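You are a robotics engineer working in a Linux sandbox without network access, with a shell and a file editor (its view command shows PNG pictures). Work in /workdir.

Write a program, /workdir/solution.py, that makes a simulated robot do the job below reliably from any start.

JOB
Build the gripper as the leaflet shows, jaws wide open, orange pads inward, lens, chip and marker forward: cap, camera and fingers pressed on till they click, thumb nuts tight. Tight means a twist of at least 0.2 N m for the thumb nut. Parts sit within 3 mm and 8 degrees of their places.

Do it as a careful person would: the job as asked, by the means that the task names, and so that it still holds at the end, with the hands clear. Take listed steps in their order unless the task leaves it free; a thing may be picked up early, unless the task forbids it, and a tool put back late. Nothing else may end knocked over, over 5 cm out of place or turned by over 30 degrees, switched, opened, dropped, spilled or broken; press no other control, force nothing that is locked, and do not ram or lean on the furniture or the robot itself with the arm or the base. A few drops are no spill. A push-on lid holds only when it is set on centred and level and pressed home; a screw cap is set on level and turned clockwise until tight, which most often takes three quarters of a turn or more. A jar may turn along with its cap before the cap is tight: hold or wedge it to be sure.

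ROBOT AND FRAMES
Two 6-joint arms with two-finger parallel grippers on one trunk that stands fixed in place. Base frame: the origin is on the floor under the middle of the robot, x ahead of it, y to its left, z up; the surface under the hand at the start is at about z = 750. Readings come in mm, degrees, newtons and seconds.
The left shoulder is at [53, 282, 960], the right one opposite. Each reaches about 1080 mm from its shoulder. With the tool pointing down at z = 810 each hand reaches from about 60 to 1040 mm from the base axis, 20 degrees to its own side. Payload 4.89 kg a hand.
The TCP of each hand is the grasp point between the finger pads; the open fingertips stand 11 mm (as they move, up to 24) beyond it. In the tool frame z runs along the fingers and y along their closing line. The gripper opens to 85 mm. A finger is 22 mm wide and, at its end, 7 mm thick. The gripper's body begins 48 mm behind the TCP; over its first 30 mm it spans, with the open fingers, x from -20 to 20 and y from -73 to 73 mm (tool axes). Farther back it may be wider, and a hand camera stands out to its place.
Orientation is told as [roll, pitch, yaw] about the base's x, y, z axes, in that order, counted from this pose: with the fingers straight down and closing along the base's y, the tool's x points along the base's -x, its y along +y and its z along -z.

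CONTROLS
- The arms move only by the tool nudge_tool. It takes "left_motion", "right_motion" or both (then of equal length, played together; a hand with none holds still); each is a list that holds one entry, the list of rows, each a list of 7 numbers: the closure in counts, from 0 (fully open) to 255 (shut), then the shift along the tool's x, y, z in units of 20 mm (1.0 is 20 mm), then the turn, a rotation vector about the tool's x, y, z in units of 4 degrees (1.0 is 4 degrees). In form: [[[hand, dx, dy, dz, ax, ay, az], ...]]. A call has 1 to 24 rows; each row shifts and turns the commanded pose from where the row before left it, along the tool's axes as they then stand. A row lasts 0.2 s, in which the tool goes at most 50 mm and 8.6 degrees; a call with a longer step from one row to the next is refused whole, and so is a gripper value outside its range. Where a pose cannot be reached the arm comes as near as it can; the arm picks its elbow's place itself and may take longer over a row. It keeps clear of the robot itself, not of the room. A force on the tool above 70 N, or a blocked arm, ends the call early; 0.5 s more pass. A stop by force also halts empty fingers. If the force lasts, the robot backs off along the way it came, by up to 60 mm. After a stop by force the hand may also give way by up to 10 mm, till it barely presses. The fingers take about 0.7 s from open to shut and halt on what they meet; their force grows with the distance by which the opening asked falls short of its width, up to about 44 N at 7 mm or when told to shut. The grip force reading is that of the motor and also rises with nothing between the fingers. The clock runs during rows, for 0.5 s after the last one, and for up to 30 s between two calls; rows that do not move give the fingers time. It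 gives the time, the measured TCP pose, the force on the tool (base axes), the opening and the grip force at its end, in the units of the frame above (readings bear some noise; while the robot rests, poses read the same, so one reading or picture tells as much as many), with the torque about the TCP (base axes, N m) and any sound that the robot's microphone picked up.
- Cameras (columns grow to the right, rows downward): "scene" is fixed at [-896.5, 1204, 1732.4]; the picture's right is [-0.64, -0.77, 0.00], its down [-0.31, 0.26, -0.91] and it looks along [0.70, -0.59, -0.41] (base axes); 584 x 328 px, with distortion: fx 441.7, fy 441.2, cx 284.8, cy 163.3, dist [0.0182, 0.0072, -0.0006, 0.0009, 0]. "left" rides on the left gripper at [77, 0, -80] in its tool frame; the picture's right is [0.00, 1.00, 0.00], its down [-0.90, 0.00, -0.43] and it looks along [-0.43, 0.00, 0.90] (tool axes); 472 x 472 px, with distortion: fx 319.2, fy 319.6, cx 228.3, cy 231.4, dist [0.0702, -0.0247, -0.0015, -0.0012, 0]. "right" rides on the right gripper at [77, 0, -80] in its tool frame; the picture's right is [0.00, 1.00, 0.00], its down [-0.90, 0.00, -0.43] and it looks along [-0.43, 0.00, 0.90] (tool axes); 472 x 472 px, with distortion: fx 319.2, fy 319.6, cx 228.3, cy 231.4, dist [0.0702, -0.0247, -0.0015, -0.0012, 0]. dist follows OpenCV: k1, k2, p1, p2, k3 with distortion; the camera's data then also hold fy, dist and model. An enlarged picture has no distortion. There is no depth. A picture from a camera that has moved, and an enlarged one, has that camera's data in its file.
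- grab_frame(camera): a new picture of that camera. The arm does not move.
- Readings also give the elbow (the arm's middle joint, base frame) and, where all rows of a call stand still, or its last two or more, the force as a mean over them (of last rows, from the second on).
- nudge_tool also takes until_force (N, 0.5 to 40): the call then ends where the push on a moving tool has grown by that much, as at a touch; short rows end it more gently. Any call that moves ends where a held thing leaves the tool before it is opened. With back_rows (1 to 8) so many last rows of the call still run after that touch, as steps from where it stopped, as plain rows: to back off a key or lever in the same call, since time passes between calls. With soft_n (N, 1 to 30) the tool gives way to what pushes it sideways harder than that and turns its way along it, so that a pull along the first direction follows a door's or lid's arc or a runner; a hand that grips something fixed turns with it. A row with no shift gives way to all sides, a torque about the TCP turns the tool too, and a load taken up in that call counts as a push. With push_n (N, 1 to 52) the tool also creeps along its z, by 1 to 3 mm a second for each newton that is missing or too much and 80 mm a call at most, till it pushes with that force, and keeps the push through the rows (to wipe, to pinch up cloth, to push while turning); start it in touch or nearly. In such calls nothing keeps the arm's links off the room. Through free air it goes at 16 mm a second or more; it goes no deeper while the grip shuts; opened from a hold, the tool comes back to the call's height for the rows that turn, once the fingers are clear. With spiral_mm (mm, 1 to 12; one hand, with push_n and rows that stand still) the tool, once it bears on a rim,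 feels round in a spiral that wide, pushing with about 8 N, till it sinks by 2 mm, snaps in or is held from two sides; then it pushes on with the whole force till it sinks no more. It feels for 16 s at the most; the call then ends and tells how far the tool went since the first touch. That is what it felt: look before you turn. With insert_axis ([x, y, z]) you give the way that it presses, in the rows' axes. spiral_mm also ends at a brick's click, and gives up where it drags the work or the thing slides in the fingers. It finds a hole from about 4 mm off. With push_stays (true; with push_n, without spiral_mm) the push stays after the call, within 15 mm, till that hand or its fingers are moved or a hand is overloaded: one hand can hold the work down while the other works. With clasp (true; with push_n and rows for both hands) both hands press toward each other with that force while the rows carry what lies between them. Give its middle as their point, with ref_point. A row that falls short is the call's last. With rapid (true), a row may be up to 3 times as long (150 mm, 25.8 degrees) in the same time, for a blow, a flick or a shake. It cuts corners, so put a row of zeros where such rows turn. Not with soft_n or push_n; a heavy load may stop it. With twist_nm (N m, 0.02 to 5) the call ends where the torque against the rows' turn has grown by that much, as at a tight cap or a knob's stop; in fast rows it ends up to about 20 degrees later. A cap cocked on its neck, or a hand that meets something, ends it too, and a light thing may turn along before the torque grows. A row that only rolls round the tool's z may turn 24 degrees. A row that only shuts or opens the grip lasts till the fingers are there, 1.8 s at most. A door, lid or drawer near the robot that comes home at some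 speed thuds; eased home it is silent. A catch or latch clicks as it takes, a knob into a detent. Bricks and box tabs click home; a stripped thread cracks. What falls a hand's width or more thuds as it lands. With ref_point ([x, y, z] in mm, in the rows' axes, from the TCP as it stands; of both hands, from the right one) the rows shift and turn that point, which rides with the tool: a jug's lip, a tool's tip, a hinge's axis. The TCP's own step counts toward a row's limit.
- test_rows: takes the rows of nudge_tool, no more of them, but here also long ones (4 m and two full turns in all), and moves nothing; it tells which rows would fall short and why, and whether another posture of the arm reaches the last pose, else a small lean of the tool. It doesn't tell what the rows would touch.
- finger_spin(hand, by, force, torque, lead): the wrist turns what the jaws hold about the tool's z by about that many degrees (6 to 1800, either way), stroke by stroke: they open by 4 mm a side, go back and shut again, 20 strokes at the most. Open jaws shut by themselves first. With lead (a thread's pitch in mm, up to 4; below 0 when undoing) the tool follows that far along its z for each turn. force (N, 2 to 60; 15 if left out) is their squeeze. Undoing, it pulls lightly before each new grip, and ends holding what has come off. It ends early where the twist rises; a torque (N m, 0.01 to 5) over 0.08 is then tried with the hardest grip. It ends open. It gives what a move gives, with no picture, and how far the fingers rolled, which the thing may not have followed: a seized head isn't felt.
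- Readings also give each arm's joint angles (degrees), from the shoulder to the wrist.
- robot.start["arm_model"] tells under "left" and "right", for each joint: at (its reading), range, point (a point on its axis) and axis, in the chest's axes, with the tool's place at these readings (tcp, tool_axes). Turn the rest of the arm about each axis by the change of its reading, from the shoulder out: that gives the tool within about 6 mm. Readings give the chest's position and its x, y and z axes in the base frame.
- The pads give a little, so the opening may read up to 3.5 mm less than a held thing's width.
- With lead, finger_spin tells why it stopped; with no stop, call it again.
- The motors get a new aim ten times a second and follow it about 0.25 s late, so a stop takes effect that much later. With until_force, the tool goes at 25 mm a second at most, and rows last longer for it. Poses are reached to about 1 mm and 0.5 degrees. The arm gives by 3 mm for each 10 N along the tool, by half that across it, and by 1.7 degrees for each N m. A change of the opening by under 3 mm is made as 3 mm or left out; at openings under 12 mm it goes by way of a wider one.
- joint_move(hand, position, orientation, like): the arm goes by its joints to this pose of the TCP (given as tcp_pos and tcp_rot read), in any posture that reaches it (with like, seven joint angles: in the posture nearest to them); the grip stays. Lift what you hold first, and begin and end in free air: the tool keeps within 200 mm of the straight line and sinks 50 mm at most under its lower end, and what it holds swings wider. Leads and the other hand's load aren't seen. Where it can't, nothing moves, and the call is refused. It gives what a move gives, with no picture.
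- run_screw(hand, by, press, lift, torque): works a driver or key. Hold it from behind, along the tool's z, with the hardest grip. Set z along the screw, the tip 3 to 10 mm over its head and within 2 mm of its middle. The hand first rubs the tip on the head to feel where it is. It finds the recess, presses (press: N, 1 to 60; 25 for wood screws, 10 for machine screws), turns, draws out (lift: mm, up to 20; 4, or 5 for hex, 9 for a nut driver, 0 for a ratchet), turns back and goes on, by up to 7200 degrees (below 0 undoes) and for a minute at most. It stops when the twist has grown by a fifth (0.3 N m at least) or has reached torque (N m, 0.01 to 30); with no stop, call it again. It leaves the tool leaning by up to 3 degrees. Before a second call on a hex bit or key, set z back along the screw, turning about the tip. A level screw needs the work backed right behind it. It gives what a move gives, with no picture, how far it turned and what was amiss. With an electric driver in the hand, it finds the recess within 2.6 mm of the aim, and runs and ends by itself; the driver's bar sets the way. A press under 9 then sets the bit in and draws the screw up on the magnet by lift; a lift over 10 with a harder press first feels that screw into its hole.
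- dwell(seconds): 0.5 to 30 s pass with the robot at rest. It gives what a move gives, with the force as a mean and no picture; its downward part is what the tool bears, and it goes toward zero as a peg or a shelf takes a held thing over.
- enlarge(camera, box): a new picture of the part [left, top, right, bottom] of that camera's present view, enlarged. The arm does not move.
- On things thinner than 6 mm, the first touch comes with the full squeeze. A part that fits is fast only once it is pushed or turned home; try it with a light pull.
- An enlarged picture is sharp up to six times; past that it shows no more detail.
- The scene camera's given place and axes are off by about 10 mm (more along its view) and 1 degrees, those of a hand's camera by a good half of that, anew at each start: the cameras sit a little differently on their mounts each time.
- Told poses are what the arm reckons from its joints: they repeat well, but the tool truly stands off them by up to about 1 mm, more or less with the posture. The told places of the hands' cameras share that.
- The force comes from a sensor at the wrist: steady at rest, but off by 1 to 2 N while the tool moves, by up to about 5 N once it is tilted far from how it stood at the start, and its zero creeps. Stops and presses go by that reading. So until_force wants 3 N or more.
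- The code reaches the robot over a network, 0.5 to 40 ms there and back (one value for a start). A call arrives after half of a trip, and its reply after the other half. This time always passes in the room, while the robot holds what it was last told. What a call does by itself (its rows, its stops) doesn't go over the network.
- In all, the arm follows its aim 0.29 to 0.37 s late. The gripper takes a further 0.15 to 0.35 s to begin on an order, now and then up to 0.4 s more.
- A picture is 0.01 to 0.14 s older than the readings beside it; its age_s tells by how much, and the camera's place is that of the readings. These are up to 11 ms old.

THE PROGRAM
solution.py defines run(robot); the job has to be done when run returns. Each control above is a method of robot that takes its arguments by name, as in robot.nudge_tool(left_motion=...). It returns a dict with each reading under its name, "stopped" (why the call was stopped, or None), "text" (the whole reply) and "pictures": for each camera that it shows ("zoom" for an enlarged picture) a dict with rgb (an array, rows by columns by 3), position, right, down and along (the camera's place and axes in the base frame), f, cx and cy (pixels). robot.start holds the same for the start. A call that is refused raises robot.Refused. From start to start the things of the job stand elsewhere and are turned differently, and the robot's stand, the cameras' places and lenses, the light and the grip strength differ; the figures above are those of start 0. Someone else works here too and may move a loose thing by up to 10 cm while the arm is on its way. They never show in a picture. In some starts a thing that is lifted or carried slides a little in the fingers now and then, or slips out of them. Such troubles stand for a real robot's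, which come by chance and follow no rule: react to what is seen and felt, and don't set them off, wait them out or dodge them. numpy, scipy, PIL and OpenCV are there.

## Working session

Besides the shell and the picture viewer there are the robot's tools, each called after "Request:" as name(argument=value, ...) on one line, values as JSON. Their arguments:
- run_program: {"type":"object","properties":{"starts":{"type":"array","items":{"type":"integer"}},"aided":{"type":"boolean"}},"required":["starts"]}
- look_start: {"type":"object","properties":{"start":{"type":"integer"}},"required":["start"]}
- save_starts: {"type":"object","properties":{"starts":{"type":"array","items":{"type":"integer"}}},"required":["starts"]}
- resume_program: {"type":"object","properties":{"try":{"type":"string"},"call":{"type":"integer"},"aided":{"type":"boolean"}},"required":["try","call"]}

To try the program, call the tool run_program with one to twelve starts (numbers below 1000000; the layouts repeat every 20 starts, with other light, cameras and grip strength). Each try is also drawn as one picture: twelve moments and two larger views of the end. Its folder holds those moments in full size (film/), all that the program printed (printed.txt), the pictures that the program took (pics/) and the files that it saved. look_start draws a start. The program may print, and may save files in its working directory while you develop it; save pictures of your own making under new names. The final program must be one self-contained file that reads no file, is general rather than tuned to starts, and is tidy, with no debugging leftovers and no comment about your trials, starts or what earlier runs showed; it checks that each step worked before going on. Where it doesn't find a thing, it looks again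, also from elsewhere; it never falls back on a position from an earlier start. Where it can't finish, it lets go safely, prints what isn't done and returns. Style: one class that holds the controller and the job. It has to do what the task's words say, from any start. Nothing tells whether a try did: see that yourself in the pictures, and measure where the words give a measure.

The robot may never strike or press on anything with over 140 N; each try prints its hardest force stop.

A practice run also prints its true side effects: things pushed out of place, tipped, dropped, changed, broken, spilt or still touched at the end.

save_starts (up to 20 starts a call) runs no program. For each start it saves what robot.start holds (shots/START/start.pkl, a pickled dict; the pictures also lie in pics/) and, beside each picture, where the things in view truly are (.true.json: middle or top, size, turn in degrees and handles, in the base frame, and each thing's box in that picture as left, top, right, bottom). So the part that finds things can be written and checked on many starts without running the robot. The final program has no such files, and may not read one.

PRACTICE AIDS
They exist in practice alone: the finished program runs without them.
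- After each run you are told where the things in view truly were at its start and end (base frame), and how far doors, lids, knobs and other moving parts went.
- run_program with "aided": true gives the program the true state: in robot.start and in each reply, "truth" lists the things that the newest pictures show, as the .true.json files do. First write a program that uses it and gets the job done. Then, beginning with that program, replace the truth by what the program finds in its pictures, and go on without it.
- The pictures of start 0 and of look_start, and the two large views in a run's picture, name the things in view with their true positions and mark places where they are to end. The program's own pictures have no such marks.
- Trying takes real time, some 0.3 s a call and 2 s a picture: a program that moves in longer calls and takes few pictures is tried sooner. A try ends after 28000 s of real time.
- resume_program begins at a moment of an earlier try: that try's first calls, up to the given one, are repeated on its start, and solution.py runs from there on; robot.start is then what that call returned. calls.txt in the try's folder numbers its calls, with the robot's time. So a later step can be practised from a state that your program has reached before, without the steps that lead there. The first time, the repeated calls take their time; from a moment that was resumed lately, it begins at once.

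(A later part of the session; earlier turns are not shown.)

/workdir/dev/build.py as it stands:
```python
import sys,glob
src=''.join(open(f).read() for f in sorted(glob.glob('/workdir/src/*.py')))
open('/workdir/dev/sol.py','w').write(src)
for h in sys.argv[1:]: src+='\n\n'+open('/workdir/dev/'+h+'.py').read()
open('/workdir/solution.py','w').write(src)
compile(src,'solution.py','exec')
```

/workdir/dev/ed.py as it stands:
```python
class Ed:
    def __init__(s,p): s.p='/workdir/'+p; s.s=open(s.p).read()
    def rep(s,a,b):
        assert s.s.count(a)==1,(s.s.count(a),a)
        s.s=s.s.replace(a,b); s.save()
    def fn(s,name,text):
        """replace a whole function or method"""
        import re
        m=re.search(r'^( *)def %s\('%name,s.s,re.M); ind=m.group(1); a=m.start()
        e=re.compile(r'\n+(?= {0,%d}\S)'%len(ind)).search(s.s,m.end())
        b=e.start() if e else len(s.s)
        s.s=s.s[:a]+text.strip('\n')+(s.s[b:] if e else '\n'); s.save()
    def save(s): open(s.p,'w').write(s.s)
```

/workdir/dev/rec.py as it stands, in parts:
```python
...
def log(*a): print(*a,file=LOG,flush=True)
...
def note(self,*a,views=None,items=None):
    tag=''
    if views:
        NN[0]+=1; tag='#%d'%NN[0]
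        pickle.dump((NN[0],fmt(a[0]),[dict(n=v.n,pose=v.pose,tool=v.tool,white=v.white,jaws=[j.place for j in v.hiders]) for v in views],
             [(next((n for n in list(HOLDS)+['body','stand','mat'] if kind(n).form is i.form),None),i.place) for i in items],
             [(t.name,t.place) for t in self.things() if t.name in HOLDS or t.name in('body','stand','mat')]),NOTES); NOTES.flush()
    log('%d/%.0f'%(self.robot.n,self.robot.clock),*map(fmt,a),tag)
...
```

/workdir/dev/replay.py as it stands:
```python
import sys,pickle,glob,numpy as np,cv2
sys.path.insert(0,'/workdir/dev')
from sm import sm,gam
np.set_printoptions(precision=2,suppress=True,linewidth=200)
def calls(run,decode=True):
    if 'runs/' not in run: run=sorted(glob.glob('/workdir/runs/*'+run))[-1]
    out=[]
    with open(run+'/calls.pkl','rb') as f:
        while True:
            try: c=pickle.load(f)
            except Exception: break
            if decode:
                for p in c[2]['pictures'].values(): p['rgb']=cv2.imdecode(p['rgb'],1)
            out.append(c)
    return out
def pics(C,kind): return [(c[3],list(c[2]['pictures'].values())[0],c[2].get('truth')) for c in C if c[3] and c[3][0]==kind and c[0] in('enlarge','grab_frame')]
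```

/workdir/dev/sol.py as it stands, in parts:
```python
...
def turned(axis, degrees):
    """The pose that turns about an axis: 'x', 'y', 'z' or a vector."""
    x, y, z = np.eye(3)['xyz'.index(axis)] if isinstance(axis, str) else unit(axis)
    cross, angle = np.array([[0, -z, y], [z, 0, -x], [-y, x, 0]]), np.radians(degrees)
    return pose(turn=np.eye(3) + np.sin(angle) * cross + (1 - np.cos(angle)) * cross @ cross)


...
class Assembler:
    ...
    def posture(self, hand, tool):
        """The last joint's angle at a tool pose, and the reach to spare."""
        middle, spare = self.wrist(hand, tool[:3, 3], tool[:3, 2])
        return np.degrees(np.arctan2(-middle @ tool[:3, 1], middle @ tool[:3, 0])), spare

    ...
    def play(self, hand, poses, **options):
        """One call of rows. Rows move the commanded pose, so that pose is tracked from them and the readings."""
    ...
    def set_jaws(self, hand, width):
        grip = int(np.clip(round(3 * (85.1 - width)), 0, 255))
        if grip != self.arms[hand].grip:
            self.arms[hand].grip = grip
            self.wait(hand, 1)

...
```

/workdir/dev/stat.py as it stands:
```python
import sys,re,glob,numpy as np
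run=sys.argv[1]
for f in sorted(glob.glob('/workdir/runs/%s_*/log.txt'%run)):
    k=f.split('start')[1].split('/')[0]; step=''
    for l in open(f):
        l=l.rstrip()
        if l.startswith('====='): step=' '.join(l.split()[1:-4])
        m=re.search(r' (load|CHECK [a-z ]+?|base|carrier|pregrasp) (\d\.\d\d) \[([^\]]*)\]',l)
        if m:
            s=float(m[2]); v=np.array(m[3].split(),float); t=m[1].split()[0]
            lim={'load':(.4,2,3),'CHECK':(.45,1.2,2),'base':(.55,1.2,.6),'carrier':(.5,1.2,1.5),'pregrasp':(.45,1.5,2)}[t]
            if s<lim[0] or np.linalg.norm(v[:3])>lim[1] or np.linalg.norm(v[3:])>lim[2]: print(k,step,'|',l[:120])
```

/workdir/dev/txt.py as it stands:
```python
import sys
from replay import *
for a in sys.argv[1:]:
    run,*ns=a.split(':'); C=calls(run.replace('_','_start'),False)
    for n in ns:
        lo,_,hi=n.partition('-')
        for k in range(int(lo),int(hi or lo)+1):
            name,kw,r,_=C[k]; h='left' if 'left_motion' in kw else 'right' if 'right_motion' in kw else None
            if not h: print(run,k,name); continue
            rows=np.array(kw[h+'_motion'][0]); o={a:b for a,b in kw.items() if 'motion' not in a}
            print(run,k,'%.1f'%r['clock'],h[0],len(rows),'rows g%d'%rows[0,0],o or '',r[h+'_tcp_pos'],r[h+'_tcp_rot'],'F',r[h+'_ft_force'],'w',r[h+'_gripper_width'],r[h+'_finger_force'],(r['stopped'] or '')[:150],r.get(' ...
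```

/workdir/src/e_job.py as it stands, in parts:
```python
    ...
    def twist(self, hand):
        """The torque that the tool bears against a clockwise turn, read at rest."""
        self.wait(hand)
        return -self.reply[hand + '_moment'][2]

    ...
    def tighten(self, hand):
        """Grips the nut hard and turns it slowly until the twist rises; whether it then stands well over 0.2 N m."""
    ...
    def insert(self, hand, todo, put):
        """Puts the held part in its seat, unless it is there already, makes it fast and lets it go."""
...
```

```bash
cd /workdir && grep -E "=====|tighten|TIGHT|TROUBLE|run " runs/017_start228/log.txt | awk '/front nut/{p=1} /camera/{p=0} p' | cut -c1-150; sed -n '/def screw_down/,/^    # ---/p' old016/e_job.py
```

```text
===== front nut 412 649.8 cpu 110
432/679   run 158.89 [ 0.75 -0.05 -0.7 ] True [0.18 0.01 0.05] [1.10 -3.60 4.80] 26.90 
437/691   run 468.58 [-0.45  0.35 -2.3 ] True [-0.08 0.01 0.05] [0.50 -1.40 3.00] 26.90 
442/703   run 778.65 [-0.45  0.25 -4.1 ] True [0.18 -0.01 0.03] [-1.00 1.00 4.60] 25.90 
447/715   run 1088.65 [ 0.45  0.25 -5.1 ] True [0.06 -0.02 0.05] [-0.50 0.10 2.60] 26.90 
452/727   run 1398.82 [ 0.15 -0.05 -3.9 ] True [0.12 0.08 0.02] [2.80 1.60 2.40] 26.90 
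457/739   run 1709.14 [ 0.45 -0.15 -5.2 ] True [0.20 -0.10 0.03] [-1.00 -1.10 3.60] 25.90 
462/751   run 2019.12 [ 0.35  0.05 -5.3 ] True [0.12 -0.05 0.03] [2.00 1.10 2.20] 26.90 
467/761   run 2173.91 [ 0.75 -0.05 -6.7 ] False [0.02 -0.07 -0.35] [-0.70 -0.10 0.10] 25.90 
473/769   tighten -0.01 [0.14 0.10 -0.38] -151.32 43.80 None 
475/771   tighten -0.01 [0.10 0.05 0.40] -150.54 43.00 None 
477/773   tighten -0.01 [0.19 0.05 0.41] -148.81 44.10 None 
479/775   tighten -0.01 [0.17 0.02 0.49] -146.90 43.80 None 
481/778   tighten -0.01 [-0.01 0.06 0.54] -144.95 44.00 None 
485/781   run 2175.74 [ 0.45 -0.15 -6.  ] False [0.05 -0.07 -0.37] [-0.20 -0.30 0.00] 25.90 
491/789   tighten 0.01 [0.14 0.12 -0.38] -141.58 43.50 None 
493/792   tighten 0.01 [0.13 0.12 0.40] -140.50 43.90 None 
495/794   tighten 0.01 [0.16 0.04 0.50] -138.75 44.10 None 
497/796   tighten 0.01 [0.15 0.13 0.55] -136.85 43.40 None 
499/798   tighten 0.01 [0.19 -0.07 0.60] -134.92 44.20 None 
503/802   run 2182.19 [ 0.35 -0.15 -6.3 ] False [0.08 0.11 -0.24] [1.20 -0.80 -0.50] 26.40 
509/809   tighten -0.00 [0.19 -0.01 -0.31] -152.79 43.40 None 
511/811   tighten -0.00 [0.21 -0.03 0.40] -151.79 43.80 None 
513/813   tighten -0.00 [-0.04 0.14 0.44] -149.98 43.80 None 
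515/816   tighten -0.00 [0.09 0.04 0.44] -148.10 43.80 None 
517/818   tighten -0.00 [0.07 0.10 0.46] -146.16 43.30 None 
521/822   run 2184.70 [ 0.55 -0.15 -5.9 ] False [0.19 0.03 -0.44] [0.60 -1.30 -0.30] 25.90 
527/828   tighten -0.00 [0.25 -0.05 -0.45] -152.69 44.10 None 
529/831   tighten -0.00 [0.14 0.00 0.29] -151.68 43.90 None 
531/833   tighten -0.00 [0.16 0.05 0.25] -149.92 44.00 None 
533/835   tighten -0.00 [0.18 0.04 0.19] -147.99 44.20 None 
535/837   tighten -0.00 [0.04 -0.14 0.11] -145.98 43.60 None 
539/841   run 2187.29 [ 0.35  0.65 -6.6 ] False [0.06 0.14 -0.41] [1.30 -0.30 0.40] 25.90 
545/848   tighten 0.01 [0.03 0.02 -0.47] -152.26 43.60 None 
546/849   TIGHT 0.01 [-0.04 0.09 -0.30] 
===== rear nut 554 858.3 cpu 112
574/892   run 155.20 [ 0.66 -0.2  -0.4 ] True [0.10 0.12 0.02] [0.40 -0.50 3.00] 25.90 
579/904   run 465.32 [ 0.36  0.   -1.5 ] True [0.17 0.04 0.03] [0.20 0.80 3.90] 26.90 
584/916   run 774.99 [-0.14 -0.2  -4.2 ] True [0.06 0.08 0.02] [-0.50 1.40 4.30] 26.90 
589/928   run 1084.48 [-0.14  0.   -5.2 ] True [0.10 -0.03 0.01] [1.10 -1.80 3.70] 25.90 
594/940   run 1394.56 [ 0.16 -0.2  -4.1 ] True [0.07 0.06 0.05] [1.40 -1.90 4.10] 26.90 
599/952   run 1704.64 [-0.64  0.2  -6.5 ] True [0.11 -0.02 0.02] [-0.40 -2.80 3.50] 26.90 
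604/964   run 2014.48 [-0.04 -0.3  -7.8 ] True [-0.14 -0.12 0.02] [-3.70 0.40 4.50] 25.90 
609/975   run 2173.15 [ 0.96 -0.5  -7.8 ] False [0.19 0.09 -0.09] [0.00 -1.00 0.00] 25.90 
615/984   tighten -0.01 [0.07 -0.24 -0.23] -135.88 44.10 None 
617/986   tighten -0.01 [0.01 0.02 0.30] -134.74 43.80 None 
619/989   tighten -0.01 [0.18 0.02 0.29] -132.88 43.70 None 
621/991   tighten -0.01 [0.06 -0.05 0.36] -131.00 44.40 None 
623/993   tighten -0.01 [0.08 -0.02 0.39] -129.04 43.50 None 
627/997   run 2175.33 [ 0.46 -0.8  -5.8 ] False [0.15 -0.13 -0.42] [-0.80 -1.20 1.20] 25.90 
633/1004   tighten -0.00 [0.04 -0.04 -0.35] -153.28 44.10 None 
635/1006   tighten -0.00 [0.09 -0.04 0.45] -152.15 44.10 None 
637/1008   tighten -0.00 [0.17 0.05 0.49] -150.39 43.80 None 
639/1011   tighten -0.00 [0.05 -0.05 0.51] -148.50 44.10 None 
641/1013   tighten -0.00 [0.03 -0.03 0.58] -146.54 43.50 None 
645/1017   run 2178.57 [ 0.26  0.2  -6.1 ] False [0.09 -0.04 -0.16] [0.00 -0.70 -0.40] 26.90 
651/1024   tighten -0.00 [0.05 -0.03 -0.42] -148.15 43.00 None 
653/1026   tighten -0.00 [0.17 -0.04 0.37] -147.22 43.90 None 
655/1028   tighten -0.00 [0.06 0.00 0.47] -145.42 43.70 None 
657/1030   tighten -0.00 [0.16 -0.19 0.55] -143.51 43.90 None 
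659/1032   tighten -0.00 [0.11 -0.02 0.62] -141.61 43.90 None 
663/1036   run 2179.81 [ 0.26  0.1  -6.4 ] False [0.06 -0.01 -0.19] [0.00 -0.60 0.10] 26.90 
669/1044   tighten -0.01 [0.11 -0.11 -0.34] -144.64 43.70 None 
671/1046   tighten -0.01 [0.00 -0.19 0.41] -143.48 43.80 None 
673/1048   tighten -0.01 [0.04 -0.09 0.51] -141.70 44.00 None 
675/1050   tighten -0.01 [0.15 -0.06 0.59] -139.80 44.00 None 
677/1053   tighten -0.01 [0.18 -0.01 0.54] -137.86 44.40 None 
681/1056   run 2181.27 [ 0.36  0.   -6.5 ] False [0.05 -0.03 -0.23] [-0.20 -0.40 -0.30] 26.90 
687/1064   tighten -0.00 [0.12 -0.05 -0.49] -152.25 44.00 None 
689/1066   tighten -0.00 [0.11 0.00 0.24] -151.41 43.30 None 
691/1068   tighten -0.00 [0.22 -0.08 0.20] -149.59 43.70 None 
693/1071   tighten -0.00 [-0.01 0.06 0.09] -147.60 43.80 None 
695/1073   tighten -0.00 [-0.04 0.05 0.20] -145.63 43.40 None 
699/1077   run 2184.82 [ 0.26  0.   -6.8 ] False [0.11 0.03 -0.09] [0.00 -0.70 -0.60] 26.40 
705/1085   tighten -0.00 [0.06 0.08 -0.36] -142.95 43.30 None 
707/1087   tighten -0.00 [0.09 0.03 0.43] -141.83 44.40 None 
709/1089   tighten -0.00 [-0.06 0.09 0.53] -140.04 43.30 None 
711/1091   tighten -0.00 [-0.04 0.20 0.57] -138.14 43.80 None 
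713/1093   tighten -0.00 [0.10 -0.02 0.57] -136.19 43.70 None 
717/1097   run 2188.01 [ 0.46 -0.2  -6.2 ] False [0.03 0.07 -0.23] [0.70 -0.30 0.40] 26.90 
723/1104   tighten -0.02 [0.05 -0.01 -0.42] -153.33 44.50 None 
725/1106   tighten -0.02 [0.04 -0.08 0.32] -152.35 43.90 None 
727/1108   tighten -0.02 [0.15 -0.09 0.27] -150.57 44.00 None 
729/1111   tighten -0.02 [0.04 0.00 0.22] -148.64 44.10 None 
731/1113   tighten -0.02 [0.06 0.07 0.19] -146.66 43.70 None 
735/1117   run 2191.69 [ 0.26  0.6  -6.4 ] False [0.07 0.08 -0.34] [0.90 -0.60 1.00] 25.90 
741/1125   tighten -0.01 [0.13 0.10 -0.35] -140.99 43.80 None 
743/1127   tighten -0.01 [0.15 0.05 0.42] -140.09 43.80 None 
745/1129   tighten -0.01 [0.10 0.18 0.51] -138.37 43.50 None 
747/1131   tighten -0.01 [0.12 0.08 0.62] -136.47 43.80 None 
749/1133   tighten -0.01 [0.11 -0.03 0.57] -134.52 43.50 None 
753/1137   run 2193.98 [ 0.56  0.8  -6.5 ] False [0.02 0.09 -0.25] [0.80 -0.20 0.60] 26.90 
759/1144   tighten -0.01 [0.03 0.02 -0.41] -152.86 43.70 None 
761/1147   tighten -0.01 [0.08 -0.03 0.33] -151.81 44.00 None 
763/1149   tighten -0.01 [0.07 -0.14 0.26] -149.97 44.10 None 
765/1151   tighten -0.01 [0.05 0.07 0.24] -148.04 43.40 None 
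767/1153   tighten -0.01 [0.01 0.09 0.20] -146.05 44.30 None 
770/1156 TROUBLE RuntimeError('the rear nut does not get tight') 
829/1242   run 1.56 [-0.92 -0.23 -0.2 ] False [-0.10 0.05 -0.29] [0.40 0.00 -0.30] 25.90 
835/1251   tighten -0.00 [0.00 0.03 -0.38] -148.79 43.30 None 
837/1253   tighten -0.00 [0.02 0.09 0.38] -147.88 43.70 None 
839/1255   tighten -0.00 [-0.08 0.01 0.49] -146.14 43.60 None 
841/1257   tighten -0.00 [-0.10 0.05 0.57] -144.26 43.90 None 
843/1259   tighten -0.00 [-0.17 0.04 0.61] -142.34 43.80 None 
847/1263   run 2.78 [-0.02  0.07  0.4 ] False [-0.12 -0.02 -0.20] [0.00 0.80 -0.40] 26.90 
853/1270   tighten -0.00 [0.02 0.04 -0.40] -147.61 43.70 None 
855/1273   tighten -0.00 [0.07 0.00 0.38] -146.52 43.50 None 
857/1275   tighten -0.00 [-0.08 0.04 0.47] -144.82 43.90 None 
859/1277   tighten -0.00 [-0.03 0.05 0.54] -142.96 44.00 None 
861/1279   tighten -0.00 [-0.06 0.06 0.58] -141.03 43.70 None 
865/1283   run 7.14 [-0.22  0.07  0.  ] False [-0.13 0.14 -0.25] [1.10 0.90 0.40] 26.90 
871/1290   tighten -0.01 [-0.15 0.01 -0.41] -146.31 43.90 None 
873/1292   tighten -0.01 [-0.14 0.09 0.38] -145.20 43.70 None 
875/1295   tighten -0.01 [-0.14 0.03 0.46] -143.51 43.80 None 
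877/1297   tighten -0.01 [-0.23 0.12 0.54] -141.65 43.60 None 
879/1299   tighten -0.01 [-0.13 -0.08 0.60] -139.73 44.30 None 
883/1306   run 300.33 [ 0.08 -0.33 -5.  ] True [0.02 0.01 0.32] [1.20 -2.60 4.70] 25.90 
888/1315   run 304.22 [-0.42  0.27 -2.2 ] False [-0.10 0.03 -0.50] [0.70 0.90 -0.20] 26.90 
894/1322   tighten 0.01 [-0.04 0.11 -0.41] -144.26 43.40 None 
896/1324   tighten 0.01 [-0.11 0.09 0.35] -143.28 43.80 None 
898/1327   tighten 0.01 [-0.11 0.08 0.47] -141.55 43.70 None 
900/1329   tighten 0.01 [-0.09 0.08 0.56] -139.67 43.50 None 
902/1331   tighten 0.01 [-0.13 0.26 0.58] -137.77 43.00 None 
906/1336   run 394.04 [ 0.38 -0.63 -4.1 ] False [-0.12 0.10 -0.16] [1.30 0.30 -0.20] 26.40 
912/1346   tighten 0.02 [-0.08 0.10 -0.38] -142.61 44.10 None 
914/1348   tighten 0.02 [-0.07 0.08 0.40] -141.45 43.80 None 
916/1350   tighten 0.02 [-0.05 0.06 0.50] -139.73 43.50 None 
918/1352   tighten 0.02 [-0.05 0.14 0.57] -137.87 43.90 None 
920/1354   tighten 0.02 [-0.01 0.07 0.57] -135.95 44.00 None 
924/1358   run 394.84 [-0.22 -0.23 -1.6 ] False [-0.07 0.03 -0.25] [0.60 0.60 0.00] 26.90 
930/1365   tighten -0.00 [-0.06 0.03 -0.43] -153.16 43.50 None 
932/1367   tighten -0.00 [-0.03 0.01 0.31] -152.24 43.50 None 
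934/1369   tighten -0.00 [0.00 0.11 0.24] -150.39 43.70 None 
936/1372   tighten -0.00 [0.03 0.07 0.19] -148.41 44.00 None 
938/1374   tighten -0.00 [-0.08 0.07 0.09] -146.38 43.70 None 
942/1378   run 397.99 [-0.42  0.07 -1.4 ] False [-0.05 0.13 -0.43] [1.10 0.50 0.00] 25.90 
948/1384   tighten 0.02 [-0.08 0.08 -0.47] -152.22 43.80 None 
950/1387   tighten 0.02 [-0.01 0.08 0.25] -151.24 43.60 None 
952/1389   tighten 0.02 [-0.07 0.17 0.21] -149.32 43.30 None 
954/1391   tighten 0.02 [-0.13 0.09 0.20] -147.35 43.70 None 
956/1393   tighten 0.02 [-0.08 0.06 0.15] -145.34 43.40 None 
960/1397   run 402.62 [-0.62  0.07 -1.3 ] False [-0.16 -0.01 -0.07] [-0.30 0.60 0.00] 26.40 
966/1404   tighten 0.03 [-0.03 0.07 -0.47] -152.78 44.10 None 
967/1406   TIGHT 0.03 [0.04 0.15 -0.37] 
    def screw_down(self, hand, home):
        """Turns the held nut down its stud, stroke by stroke, until it stands the twist that counts as tight."""
        arm, width, running = self.arms[hand], self.arms[hand].load.width, True
        for stroke in range(20):
            room = 155 - self.posture(hand, arm.aim)[0]
            if room < 100 or not running:
                self.set_jaws(hand, width + 8)
                self.roll(hand, room - 310)
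                self.set_jaws(hand, width - 8 if running else 0)
                room = 310
            before, was = self.reply[hand + '_moment'][2], self.posture(hand, arm.aim)[0]
            if running:
                running = self.roll(hand, room, push_n=4, twist_nm=0.12) and self.tool(hand)[2, 3] > home[2, 3] - 1.5
                self.note('  run', self.posture(hand, arm.aim)[0] - was, change(home, self.tool(hand))[:3], self.reply['stopped'], before, self.reply[hand + '_moment'], self.reply[hand + '_ft_force'], self.width(hand))
            else:
                tight = not self.roll(hand, 95, 4, twist_nm=0.28)
                self.note('  tighten', self.posture(hand, arm.aim)[0] - was, change(home, self.tool(hand))[:3], self.reply['stopped'], before, self.reply[hand + '_moment'], self.reply[hand + '_ft_force'], self.reply[hand + '_finger_force'], self.reply.get('heard'))
                if tight:
                    return
                running = abs(self.reply[hand + '_moment'][2] - before) < 0.06
        raise RuntimeError('the nut does not get tight')

    def insert(self, hand, todo, put):
        self.clicked = False
        home = self.lower_in(hand, todo, put)
        if todo.click:
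            self.press_home(hand)
        if todo.name == 'nut':
            self.screw_down(hand, home)
        return self.let_go(hand, put.opening)

    def holds(self, hand):
        load = self.arms[hand].load
        return load is not None and self.width(hand) > load.width - min(4, load.width / 2)

    def recover(self):
        """Frees the hands after a trouble: what one still holds goes back to where it was taken."""
        for hand, arm in self.arms.items():
            if arm.load:
                self.play(hand, [arm.aim] * 5)
                self.move(hand, lifted(arm.aim, 30), pace=10)
                self.note('  recover', self.width(hand), arm.load.width)
                if self.holds(hand):
                    self.put_down(hand, arm.load.origin)
                else:
                    self.note('DROPPED', arm.load.name, arm.aim[:3, 3])
                    arm.load = None
                    self.set_jaws(hand, 85)
                    self.take_stock(self.scan())

    def install(self, todo):
        for attempt in range(8):
            try:
                part, hand = self.locate(todo.name)
                plan = self.plan(hand, part, todo)
                self.note('plan', hand, plan.todo and plan.todo.label, 'cost', plan.grasp.cost, plan.pick.cost, plan.put.cost, 'tilt', tilt_of(plan.pick.tool), tilt_of(plan.put.tool), 'w', plan.grasp.width, plan.pick.opening)
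                self.pick(hand, part, plan)
                if not plan.todo:
                    self.put_down(hand, plan.put)
                    continue
                part = self.insert(hand, plan.todo, plan.put)
                if plan.todo is PARKING:
                    self.loose.append(part)
                    continue
                part.place = nearest(part.name, self.seat(todo), part.place)
                self.built[todo.label] = part
                self.check(hand, todo)
                return
            except RuntimeError as trouble:
                self.note('TROUBLE', trouble)
                self.recover()
        raise LookupError('the %s could not be put in' % todo.label)

    def check(self, hand, todo):
        part = self.built[todo.label]
        views = self.close_views(hand, middle_of(part), max(55, part.form.radius + 20))
        self.see_carrier(views, todo, [])
        fit = appraised(views, part.name, part.place, (2, 1.2, 0.6, 0.3, 0.2), [t for t in self.things(part) if t.name != 'mat'], trust=(3, 4), play=0.1, limit=1000)
        seat = nearest(part.name, self.seat(todo), fit.place)
        body = self.built['body'].place
        self.note('CHECK', todo.label, round(fit.merit, 2), change(inverse(body) @ seat, inverse(body) @ fit.place, part.form.middle), views=views, items=[fit])
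        part.place = seat
```

```bash
cd /workdir && python3 - <<'EOF'
import re,glob,numpy as np
for f in sorted(glob.glob('runs/017_*/log.txt')):
    seqs=[];cur=[];G=[]
    for l in open(f):
        m=re.search(r'tighten (\S+) \[(\S+) (\S+) (\S+)\] (\S+) (\S+)',l)
        if m: cur.append(float(m[4])); G.append(float(m[6]))
        elif ' run ' in l and cur: seqs.append(cur); cur=[]
    if not seqs: continue
    mx=[max(s) for s in seqs]
    print(f[14:17],'grip %.0f'%np.median(G),'first',seqs[0],'2nd',seqs[1],'max pct',np.percentile(mx,[0,10,50,100]).round(2),[l for l in open(f) if l.startswith('END')])
EOF
cd dev; python3 txt.py 017_213:377-390
```

```text
210 grip 37 first [-0.23, 0.33, 0.31, 0.35, 0.35] 2nd [-0.21, 0.38, 0.44, 0.48, 0.42] max pct [0.25 0.3  0.44 0.5 ] ['END 3771.9 rss 450\n']
211 grip 32 first [-0.07, 0.32, 0.36, 0.38, 0.33] 2nd [-0.14, 0.29, 0.33, 0.31, 0.3] max pct [0.24 0.27 0.4  0.45] ['END 4013.2 rss 455\n']
212 grip 30 first [-0.16, 0.28, 0.28, 0.32, 0.26] 2nd [-0.16, 0.24, 0.29, 0.33, 0.34] max pct [0.25 0.31 0.35 0.41] ['END 2841.2 rss 445\n']
213 grip 43 first [-0.27, 0.25, 0.3, 0.23, 0.39] 2nd [-0.26, 0.34, 0.39, 0.48, 0.44] max pct [0.18 0.23 0.43 0.51] ['END 3543.6 rss 439\n']
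214 grip 29 first [-0.11, 0.33, 0.37, 0.33, 0.32] 2nd [-0.21, 0.33, 0.39, 0.4, 0.37] max pct [0.25 0.3  0.41 0.47] ['END 3834.4 rss 439\n']
215 grip 37 first [-0.23, 0.31, 0.33, 0.38, 0.39] 2nd [-0.21, 0.34, 0.4, 0.46, 0.32] max pct [0.24 0.29 0.39 0.48] ['END 3778.9 rss 447\n']
216 grip 27 first [-0.13, 0.26, 0.28, 0.29, 0.27] 2nd [-0.08, 0.31, 0.29, 0.29, 0.26] max pct [0.25 0.3  0.34 0.38] ['END 4235.9 rss 445\n']
217 grip 28 first [-0.08, 0.28, 0.34, 0.3, 0.28] 2nd [-0.04, 0.3, 0.35, 0.32, 0.27] max pct [0.25 0.33 0.38 0.42] ['END 3882.9 rss 447\n']
219 grip 25 first [-0.19, 0.22, 0.32, 0.31, 0.31] 2nd [-0.12, 0.34, 0.31, 0.26, 0.28] max pct [0.24 0.31 0.35 0.42] ['END 3840.5 rss 445\n']
222 grip 23 first [-0.23, 0.21, 0.22, 0.26, 0.27] 2nd [-0.15, 0.27, 0.25, 0.25, 0.21] max pct [0.22 0.29 0.32 0.4 ] ['END 4054.7 rss 444\n']
228 grip 44 first [-0.38, 0.4, 0.41, 0.49, 0.54] 2nd [-0.38, 0.4, 0.5, 0.55, 0.6] max pct [-0.47  0.25  0.57  0.62] ['END 1917.1 rss 445\n']
017_213 377 592.1 l 1 rows g199  [547.3, 5.4, 845.9] [0.2, 0.0, 126.7] F [-4.7, -1.2, 0.7] w 25.9 33.4   left joints allow a turn about the tool's z of=[330.0, -20.0]
017_213 378 594.6 l 13 rows g199 {'push_n': 4, 'twist_nm': 0.12} [547.7, 4.9, 844.8] [0.0, 0.0, -40.1] F [-1.0, 1.6, -0.1] w 25.9 33.5 stopped in row 9 (left hand): the torque grew by the amount asked; the commanded pose is now the measured one  left joints allow a turn about the tool's z of=[160.0, -180.0] stopped in row 9 (left hand)=the torque grew by the amount asked; the commanded pose is now the measured one
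017_213 379 595.8 l 1 rows g151  [549.1, 4.3, 845.8] [0.0, 0.0, -39.7] F [0.5, 0.6, 0.2] w 35.3 0.2   left joints allow a turn about the tool's z of=[160.0, -180.0]
017_213 380 596.8 l 2 rows g151  [547.4, 4.7, 846.8] [0.0, 0.0, -39.7] F [0.7, 0.2, -0.3] w 35.3 0.0   left joints allow a turn about the tool's z of=[160.0, -180.0]
017_213 381 598.8 l 7 rows g151  [547.4, 4.8, 847.1] [-0.2, 0.1, 127.1] F [0.2, 0.0, 0.2] w 35.3 0.0   left joints allow a turn about the tool's z of=[330.0, -20.0]
017_213 382 600.0 l 3 rows g151  [547.4, 4.8, 847.1] [-0.2, 0.1, 126.8] F [0.5, 0.1, 0.4] w 35.3 0.1   left joints allow a turn about the tool's z of=[330.0, -20.0]
017_213 383 601.2 l 1 rows g255  [547.5, 4.8, 847.1] [-0.3, 0.1, 126.8] F [1.5, 1.3, 0.1] w 26.9 43.1   left joints allow a turn about the tool's z of=[330.0, -20.0]
017_213 384 603.5 l 23 rows g255 {'twist_nm': 0.28} [547.6, 5.0, 847.2] [-0.2, 0.0, 103.8] F [1.2, -0.1, -0.1] w 25.9 43.4 stopped in row 8 (left hand): the torque grew by the amount asked; the commanded pose is now the measured one  left joints allow a turn about the tool's z of=[300.0, -40.0] stopped in row 8 (left hand)=the torque grew by the amount asked; the commanded pose is now the measured one
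017_213 385 604.7 l 3 rows g255  [547.6, 5.0, 847.2] [-0.1, 0.0, 104.2] F [0.7, -0.3, 0.0] w 25.9 42.3   left joints allow a turn about the tool's z of=[300.0, -40.0]
017_213 386 605.5 l 1 rows g255  [547.6, 5.1, 847.1] [-0.1, 0.0, 102.7] F [0.4, 0.2, -0.1] w 25.9 43.3   left joints allow a turn about the tool's z of=[300.0, -40.0]
017_213 387 606.7 l 3 rows g255  [547.6, 5.1, 847.1] [-0.1, 0.0, 102.4] F [-1.3, 0.6, 1.1] w 25.9 42.9   left joints allow a turn about the tool's z of=[300.0, -40.0]
017_213 388 607.5 l 1 rows g255  [547.6, 5.1, 847.1] [-0.1, 0.0, 101.0] F [0.4, -0.7, -0.4] w 25.9 42.9   left joints allow a turn about the tool's z of=[300.0, -40.0]
017_213 389 608.7 l 3 rows g255  [547.6, 5.1, 847.1] [-0.1, 0.0, 100.7] F [1.3, -0.7, -0.4] w 25.9 42.8   left joints allow a turn about the tool's z of=[300.0, -40.0]
017_213 390 609.6 l 1 rows g255  [547.6, 5.2, 847.1] [-0.1, 0.0, 98.6] F [0.8, 0.1, 0.3] w 26.2 42.9   left joints allow a turn about the tool's z of=[300.0, -40.0]
```

```bash
cd /workdir && for f in runs/017_*/log.txt; do echo "$f: $(grep -E 'TROUBLE|DROPPED' $f | grep -v 'get tight' | cut -c1-110 | head -8)"; done; python3 dev/stat.py 017 | grep -v "front nut" | cut -c1-140 | head -60
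```

```text
runs/017_start210/log.txt: 184/297 TROUBLE RuntimeError('a rack is no longer where it was') 
314/491 TROUBLE RuntimeError('no grasp of the cover is free') 
356/557 TROUBLE RuntimeError('no grasp of the cover is free') 
runs/017_start211/log.txt: 77/133 TROUBLE RuntimeError('the motor has been moved') 
264/412 TROUBLE RuntimeError('the left hand was stopped on its way: stopped in row 5 (left hand): the held thi
265/414   clear left DROPPED rack [749.62 220.79 885.52] 
315/494 TROUBLE RuntimeError('the left hand was stopped on its way: stopped in row 9 (left hand): the held thi
316/496   clear left DROPPED rack [641.75  57.44 889.26] 
runs/017_start212/log.txt: 136/231 TROUBLE RuntimeError('the fingers missed the roller') 
632/956 TROUBLE RuntimeError('no grasp of the nut is free') 
1359/1883 TROUBLE RuntimeError('no grasp of the nut is free') 
2096/2824 TROUBLE RuntimeError('no grasp of the nut is free') 
runs/017_start213/log.txt: 
runs/017_start214/log.txt: 
runs/017_start215/log.txt: 
runs/017_start216/log.txt: 205/358 TROUBLE RuntimeError('the front rack does not sit right') 
runs/017_start217/log.txt: 184/292 TROUBLE RuntimeError('a rack is no longer where it was') 
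runs/017_start218/log.txt: 189/301 TROUBLE RuntimeError('the left hand was stopped on its way: stopped in row 9 (left hand): the held thi
190/302   clear left DROPPED pinion [ 477.11 -100.94  858.82] 
271/428 TROUBLE RuntimeError('no pinion is in sight') 
350/538 TROUBLE RuntimeError('no pinion is in sight') 
432/666 TROUBLE RuntimeError('no pinion is in sight') 
512/783 TROUBLE RuntimeError('no pinion is in sight') 
592/902 TROUBLE RuntimeError('no pinion is in sight') 
672/1021 TROUBLE RuntimeError('no pinion is in sight') 
runs/017_start219/log.txt: 109/185 TROUBLE RuntimeError('the roller was stopped or lost on its way: stopped in row 7 (left hand): the hel
110/186   clear left DROPPED roller [746.81 259.26 816.95] 
runs/017_start222/log.txt: 159/274 TROUBLE RuntimeError('the left hand was stopped on its way: stopped in row 3 (left hand): the held thi
160/276   clear left DROPPED roller [562.78 277.88 872.68] 
208/356 TROUBLE RuntimeError('the fingers missed the roller') 
runs/017_start228/log.txt: 261/417 TROUBLE RuntimeError('the fingers missed the rack') 
210 motor | 95/162 CHECK motor 0.54 [-0.73 0.03 -1.13 -0.41 -1.34 -0.12] #6
210 front rack | 240/390   load 0.61 [ 0.25 0.58 -0.88 -0.55 4.1  0.61] #33
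210 cap | 437/678   carrier 0.77 [ 0.02 0.06 -0.02 0.02 -0.06 1.89] #61
210 cap | 437/678   load 0.35 [-0.27 0.33 0.55 0.14 2.64 0. ] #62
210 cap | 452/695   carrier 0.72 [ 0.67 -1.25 -0.01 0.03 0.17 -2.32] #67
210 cap | 452/695 CHECK cap 0.76 [ 0.21 -1.33 -0.16 1.35 0.09 -0. ] #68
211 motor | 77/133 pregrasp 0.06 [ 0.02 -0.69 0.01 -0.03 0.01 -0.06] #2
211 motor | 128/218   load 0.70 [ 0.12 0.07 4.86 -0.35 -0.52 -0.02] #6
211 cap | 451/698   carrier 0.68 [ 0.1 -1.23 -0.01 -0.22 -0.31 -1.31] #62
211 cap | 453/699   load 0.32 [-0.08 -0.07 0.05 0.05 -0.19 0.02] #66
211 cap | 466/715   carrier 0.74 [-0.24 -0.86 -0.08 -0.02 0.02 1.98] #68
213 motor | 95/158 CHECK motor 0.58 [-0.68 0.21 -1.09 -0.09 -0.23 0.21] #6
213 rear rack | 225/348   load 0.39 [-1.26 -0.16 -0.1  0.51 -4.02 -0.26] #38
213 rear cover | 292/439 CHECK rear cover 0.79 [ 0.15 -0.14 0.19 -2.39 0.06 0.12] #54
213 cap | 323/488 CHECK cap 0.77 [0.53 1.3 0.12 0.16 0.28 0. ] #62
216 front rack | 205/358 CHECK front rack 0.57 [ 2.56 -0.5  0.13 -0.42 -0.09 -0.13] #32
216 cap | 374/637   load 0.69 [-2.05 0.16 0.39 0.01 0.71 0.4 ] #61
216 cap | 395/675   load 0.84 [-2.02 0.04 0.48 0.09 -6.14 0.18] #64
217 front rack | 235/375   load 0.54 [ 1.7 -0.07 1.12 -0.33 2.24 -0.02] #31
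217 front cover | 301/476 CHECK front cover 0.72 [-0.67 0.17 0.28 -1.98 0.05 0.32] #45
218 rear roller | 135/219 pregrasp 0.73 [-0.26 1.72 -0.27 0.12 -0.  0.16] #15
219 motor | 95/158 CHECK motor 0.65 [ 0.5  0.31 0.06 2.15 -0.53 -0.35] #6
222 cap | 426/680   load 0.55 [ 0.98 -0.08 0.66 -0.16 3.97 -0. ] #62
228 rear roller | 139/236   load 0.36 [ 0.16 -0.04 0.31 -0.04 0.7 -0.06] #15
228 rear roller | 161/279   load 0.31 [-0.08 -0.38 0.38 -0.04 -0.63 0.07] #18
228 left fingertip | 1230/1814   carrier 0.76 [-0.03 -1.58 0.02 -0.31 -0.17 0.24] #135
228 right fingertip | 1285/1898 CHECK cap 0.62 [ 0.54 -0.48 0.74 1.79 -1.47 -0. ] #149
228 right fingertip | 1285/1898 CHECK marker tile 0.58 [ 0.09 -0.39 1.4 -0.44 -0.18 -0.72] #154
228 right fingertip | 1285/1898 CHECK left finger 0.63 [ 1.67 -0.27 1.27 0.27 0.83 -0.17] #155
228 right fingertip | 1285/1898 CHECK right finger 0.54 [ 0.16 -1.14 1.53 0.11 -0.4  0.09] #156
228 right fingertip | 1285/1898 CHECK left fingertip 0.56 [ 1.14 -0.54 0.89 0.77 -0.69 0.81] #157
228 right fingertip | 1285/1898 CHECK right fingertip 0.40 [-0.62 -1.61 2.39 0.56 -1.1 -0.27] #158
```

```bash
cd /workdir && python3 - <<'EOF'
import sys; sys.path.insert(0,'dev')
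from ed import Ed
E=Ed('src/e_job.py')
E.fn('twist','''    def twist(self, hand, degrees):
        """Turns the tool clockwise by a little; the torque against that turn which it then bears at rest."""
        self.play(hand, [self.arms[hand].aim @ turned('z', degrees)] * 4)
        return self.reply[hand + '_moment'][2]
''')
E.fn('tighten','''    def tighten(self, hand):
        """Grips the nut hard and turns it on bit by bit; whether it has stood well over 0.2 N m."""
        slack, most = self.twist(hand, 0), 0
        self.set_jaws(hand, 0)
        for _ in range(20):
            if most < 0.3:
                most = max(most, self.twist(hand, 3) - slack)
                self.note('  tighten', slack, self.reply[hand + '_moment'], self.posture(hand, self.arms[hand].aim)[0], self.reply[hand + '_finger_force'], self.reply.get('heard'))
        return most > 0.24
''')
EOF
awk '/===== pinion/{p=1} p' runs/017_start218/log.txt | cut -c1-220 | head -40
```

```text
===== pinion 174 280.2 cpu 64
@174
181/287 inspect pinion 0.49 0.66 0.66 [] [387.97 198.16 764.8 ] 0.19 floor 0.74 #23
181/287 plan left True cost 0.64 0.09 0.30 tilt 0.00 0.07 w 33.70 44.70 
183/290 pregrasp 0.69 [-0.04 0.2 -0.06 0.05 0.02 -0. ] #24
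187/296   grip 34.00 33.70 22.30 [-0.60 -0.40 0.20] [-0.3  0.38 0.67 -0.05 0.09 -0.09] 
   STOP nudge_tool stopped in row 9 (left hand): the held thing left the tool; the commanded pose is now the measured one
189/301 TROUBLE RuntimeError('the left hand was stopped on its way: stopped in row 9 (left hand): the held thing left the tool; the commanded pose is now the measured one') 
190/302   clear left DROPPED pinion [ 477.11 -100.94  858.82] 
225/342 body again [0.55] [-0.25 -0.13 -0.11 0.01 0.02 0.09] 
225/342 stock cov80 cam66 fin68 rac59 rac53 fin55 cap76 nut67 tip60 nut61 til48 car46 cov36 tip48 | [(594, -333, 0.49) (396, -325, 0.42) (577, 185, 0.38)] 
@225
232/367   base 0.65 [ 0.25 0.06 -0.28 -0.03 0.03 0.03] #25
232/367   carrier 0.58 [ 0.55 -0.43 -0.  0.13 -0.49 -0.26] #26
232/367 on body [0.20 0.20 0.20 0.18 0.21 0.01 0.01 0.01 0.01 0.01 0.01] [475.64 -60.93 777.08] #27
238/376 inspect pinion 0.25 0.00 0.01 [] [ 597.56 -336.44  772.04] 40.30 floor -1.36 #28
244/384 inspect pinion 0.21 0.01 0.01 [] [ 396.29 -325.18  763.9 ] 2.31 floor -0.52 #29
251/396 inspect pinion 0.19 0.13 0.17 [] [584.03 170.12 762.84] 2.79 floor -1.98 #30
257/404 inspect pinion 0.14 0.15 0.18 [] [584.5  108.21 763.77] 0.79 floor -0.47 #31
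264/417 inspect pinion 0.14 0.00 0.02 [] [ 415.87 -354.31  768.17] 20.05 floor -1.21 #32
271/428 inspect pinion 0.14 0.00 0.01 [] [580.98 253.45 770.52] 28.60 floor -1.03 #33
271/428 TROUBLE RuntimeError('no pinion is in sight') 
272/432   clear left None [512.19 313.2  864.08] 
306/462 body again [0.62] [-0.34 0.19 -0.05 -0.01 0.01 -0.17] 
306/462 stock cov69 cov68 cam65 fin63 rac58 rac57 fin55 cap76 car55 nut65 tip57 nut61 tip53 til42 | [(589, -338, 0.5) (397, -326, 0.36) (501, -316, 0.31)] 
@306
313/488   base 0.64 [ 0.45 -0.39 -0.02 -0.05 0.01 0.13] #34
313/488   carrier 0.56 [-0.06 0.17 0.01 0.21 -0.28 -0.31] #35
313/488 on body [0.18 0.16 0.19 0.18 0.18 0.01 0.01 0.01 0.01 0.01 0.01] [475.92 -63.06 776.61] #36
319/497 inspect pinion 0.15 0.00 0.01 [] [ 505.48 -313.19  771.71] 32.84 floor -0.70 #37
325/504 inspect pinion 0.13 0.00 0.00 [] [ 576.61 -391.17  764.93] 2.00 floor 0.33 #38
332/518 inspect pinion 0.13 0.01 0.01 [] [677.1   50.44 763.91] 36.76 floor -1.17 #39
338/524 inspect pinion 0.12 0.01 0.01 [] [568.36  55.18 766.27] 34.03 floor 1.41 #40
344/532 inspect pinion 0.12 0.01 0.01 [] [616.53  55.54 760.52] 5.01 floor -2.18 #41
350/538 inspect pinion 0.12 0.01 0.02 [] [516.81 -32.87 760.06] 4.51 floor 2.72 #42
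350/538 TROUBLE RuntimeError('no pinion is in sight') 
351/542   clear left None [531.19  70.43 856.04] 
385/574 body again [0.54] [-0.59 -0.11 -0.03 0.02 -0.  0.06] 
385/574 stock cov68 cov66 cam65 fin65 rac59 cap86 rac54 fin56 tip61 car53 nut67 nut66 tip59 til39 | [(594, -333, 0.52) (397, -322, 0.38) (571, 121, 0.32) (570, 182, 0.32)] 
@385
```

```bash
cd /workdir && awk '/===== rear cover/{p=1} /===== cap/{p=0} p' runs/017_start210/log.txt | cut -c1-200; echo; awk '/===== front rack/{p=1} /===== rear rack/{p=0} p' runs/017_start216/log.txt | cut -c1-200; echo; awk '/TROUBLE.*get tight/{p=1} p' runs/017_start212/log.txt | head -12| cut -c1-200
```

```text
===== rear cover 307 483.2 cpu 91
@307
314/491 inspect cover 0.53 0.69 0.69 [] [587.78 -63.39 760.18] 26.96 floor -0.77 #50
314/491 TROUBLE RuntimeError('no grasp of the cover is free') 
316/499   clear right None [570.25  21.74 874.05] 
349/528 body again [0.64] [-0.13 0.76 0.07 -0.01 0.01 -0.29] 
349/528 stock fin57 cap80 nut68 fin50 cov37 nut56 tip50 | [(679, -320, 0.33) (726, -281, 0.32) (787, -281, 0.34) (838, -220, 0.5) (763, -158, 0.37) (782, 368, 0.31)] 
@349
356/557 inspect cover 0.37 0.69 0.69 [] [587.86 -63.42 760.35] 27.20 floor -0.68 #51
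356/557 TROUBLE RuntimeError('no grasp of the cover is free') 
358/565   clear right None [599.42  22.77 878.63] 
391/592 body again [0.57] [ 0.47 -0.24 0.02 0.01 0.01 0.11] 
391/592 stock cov56 fin57 cap78 fin52 nut62 tip52 car46 nut57 | [(729, -282, 0.36) (833, -213, 0.51) (764, -159, 0.44) (586, -90, 0.31) (637, 332, 0.31)] 
@391
398/620 inspect cover 0.56 0.71 0.71 [] [587.83 -63.34 760.68] 27.25 floor -0.26 #52
398/620 plan right True cost 3.56 4.32 0.00 tilt 27.25 0.08 w 28 34 
400/624 pregrasp 0.81 [-0.29 -0.19 0.05 0.01 -0.12 0.15] #53
404/630   grip 28.10 28 29.40 [-0.40 0.80 0.80] [0.4 0.74 0.7 0.04 0.07 0.05] 
408/636   base 0.71 [-0.53 -0.75 -0.31 0.06 0.01 0.15] #54
408/636   load 0.81 [ 0.59 0.28 0.52 -0.02 -0.11 -0.02] #55
408/636   correct [ 0.25 -0.45 0.16 -0.03 0.17 0.05] 
410/639   down 0.58 False [-1.10 0.00 4.80] 
418/647   base 0.67 [ 0.13 0.37 0.32 -0.02 0.02 -0.03] #56
418/647 CHECK rear cover 0.77 [ 0.2  0.35 0.32 -1.63 -0.17 -0.01] #57

===== front rack 177 300.4 cpu 62
@177
184/308 inspect rack 0.50 0.68 0.68 [0.41 0.39] [668.11 330.96 774.17] 0.40 floor 0.01 #27
184/308 plan left True cost 0.16 0.51 0.50 tilt 0.00 0.13 w 12 23 
186/313 pregrasp 0.72 [ 0.64 0.22 0.07 -0.15 0.39 -0.1 ] #28
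190/319   grip 12.00 12 21.20 [0.10 0.10 0.20] [ 0.76 -0.01 0.49 0.1 -0.02 -0. ] 
194/328   base 0.73 [-0.02 -0.46 -0.04 -0.  0.02 -0.05] #29
194/328   load 0.53 [-0.89 0.01 0.09 0.16 0.87 0.7 ] #30
194/328   correct [-1.56 -0.73 0.15 0.15 -0.87 0.92] 
196/331   down 13.39 True [-0.10 0.90 -0.30] 
197/349   spiral [ 3.5  1.17 0.39 -0.22 0.73 0.5 ] None None [-6.30 1.00 8.30] 
205/358   base 0.68 [ 0.04 0.25 0.12 0.03 -0.03 0.13] #31
205/358 CHECK front rack 0.57 [ 2.56 -0.5  0.13 -0.42 -0.09 -0.13] #32
205/358 TROUBLE RuntimeError('the front rack does not sit right') 
206/360   clear left None [544.53  73.69 923.45] 
241/401 body again [0.57] [ 0.01 0.84 0.02 0.  0.  -0.01] 
241/401 stock cov69 cov68 cam62 fin57 rac48 nut60 tip51 nut55 fin39 car33 tip38 cap42 | [(679, -347, 0.37)] 
@241
247/429   base 0.62 [-0.27 -0.91 -0.01 0.02 0.03 -0.06] #33
247/429 on body [0.44 0.37 0.36 0.31 0.28 0.57 0.57 0.57 0.27] [574.11  -1.81 812.02] #34
254/444 inspect rack 0.57 0.65 0.65 [0.47 0.43] [574.52  -1.71 812.32] 0.86 floor 45.97 #35
254/444 plan right True cost 0.16 0.01 0.41 tilt 0.00 0.10 w 12 23 
256/447 pregrasp 0.69 [-0.03 -0.36 -0.02 0.23 -0.08 0.06] #36
260/454   grip 12.00 12 19.30 [-0.50 0.10 0.60] [ 0.63 0.03 -0.44 -0.07 -0.12 -0.04] 
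264/460   base 0.78 [ 0.67 0.19 0.09 0.01 0.02 -0. ] #37
264/460   load 0.57 [ 0.35 -0.2 -0.31 -0.22 -0.9 -0.02] #38
264/460   correct [ 0.29 0.88 0.83 -0.51 0.77 0.01] 
266/463   down -0.40 True [-0.20 -0.10 0.40] 
274/472   base 0.71 [-0.34 0.05 0.31 0.06 -0.07 0.04] #39
274/472 CHECK front rack 0.69 [ 0.68 -0.24 0.13 -0.5 -0.04 -0.15] #40

581/887 TROUBLE RuntimeError('the front nut does not get tight') 
620/926 body again [0.58] [-0.23 0.33 -0.04 0.01 0.01 -0.49] 
620/926 stock cam64 til68 fin61 fin60 nut67 tip58 tip47 | [] 
@620
626/949   base 0.63 [ 0.21 -0.55 0.06 -0.05 -0.01 -0.13] #65
626/949 on body [0.84 0.72 0.63 0.48 0.36 0.72 0.72 0.21] [719.83 106.23 800.02] #66
632/956 inspect nut 0.84 0.13 0.65 [0.57 0.00] [724.94 100.44 763.78] 112.00 floor -1.33 #67
632/956 TROUBLE RuntimeError('no grasp of the nut is free') 
633/970   clear left None [636.67 125.81 918.65] 
667/999 body again [0.60] [-0.11 0.15 -0.03 0.  0.  0.07] 
667/999 stock cam62 fin60 nut69 fin50 car49 tip45 tip36 | [(806, -353, 0.32) (729, -281, 0.36) (782, 368, 0.34)] 
@667
```

```bash
cd /workdir && python3 dev/build.py && python3 dev/vn.py 017_218:27 017_212:66:67 017_210:50 017_216:30:32
```

```text
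(no output)
```

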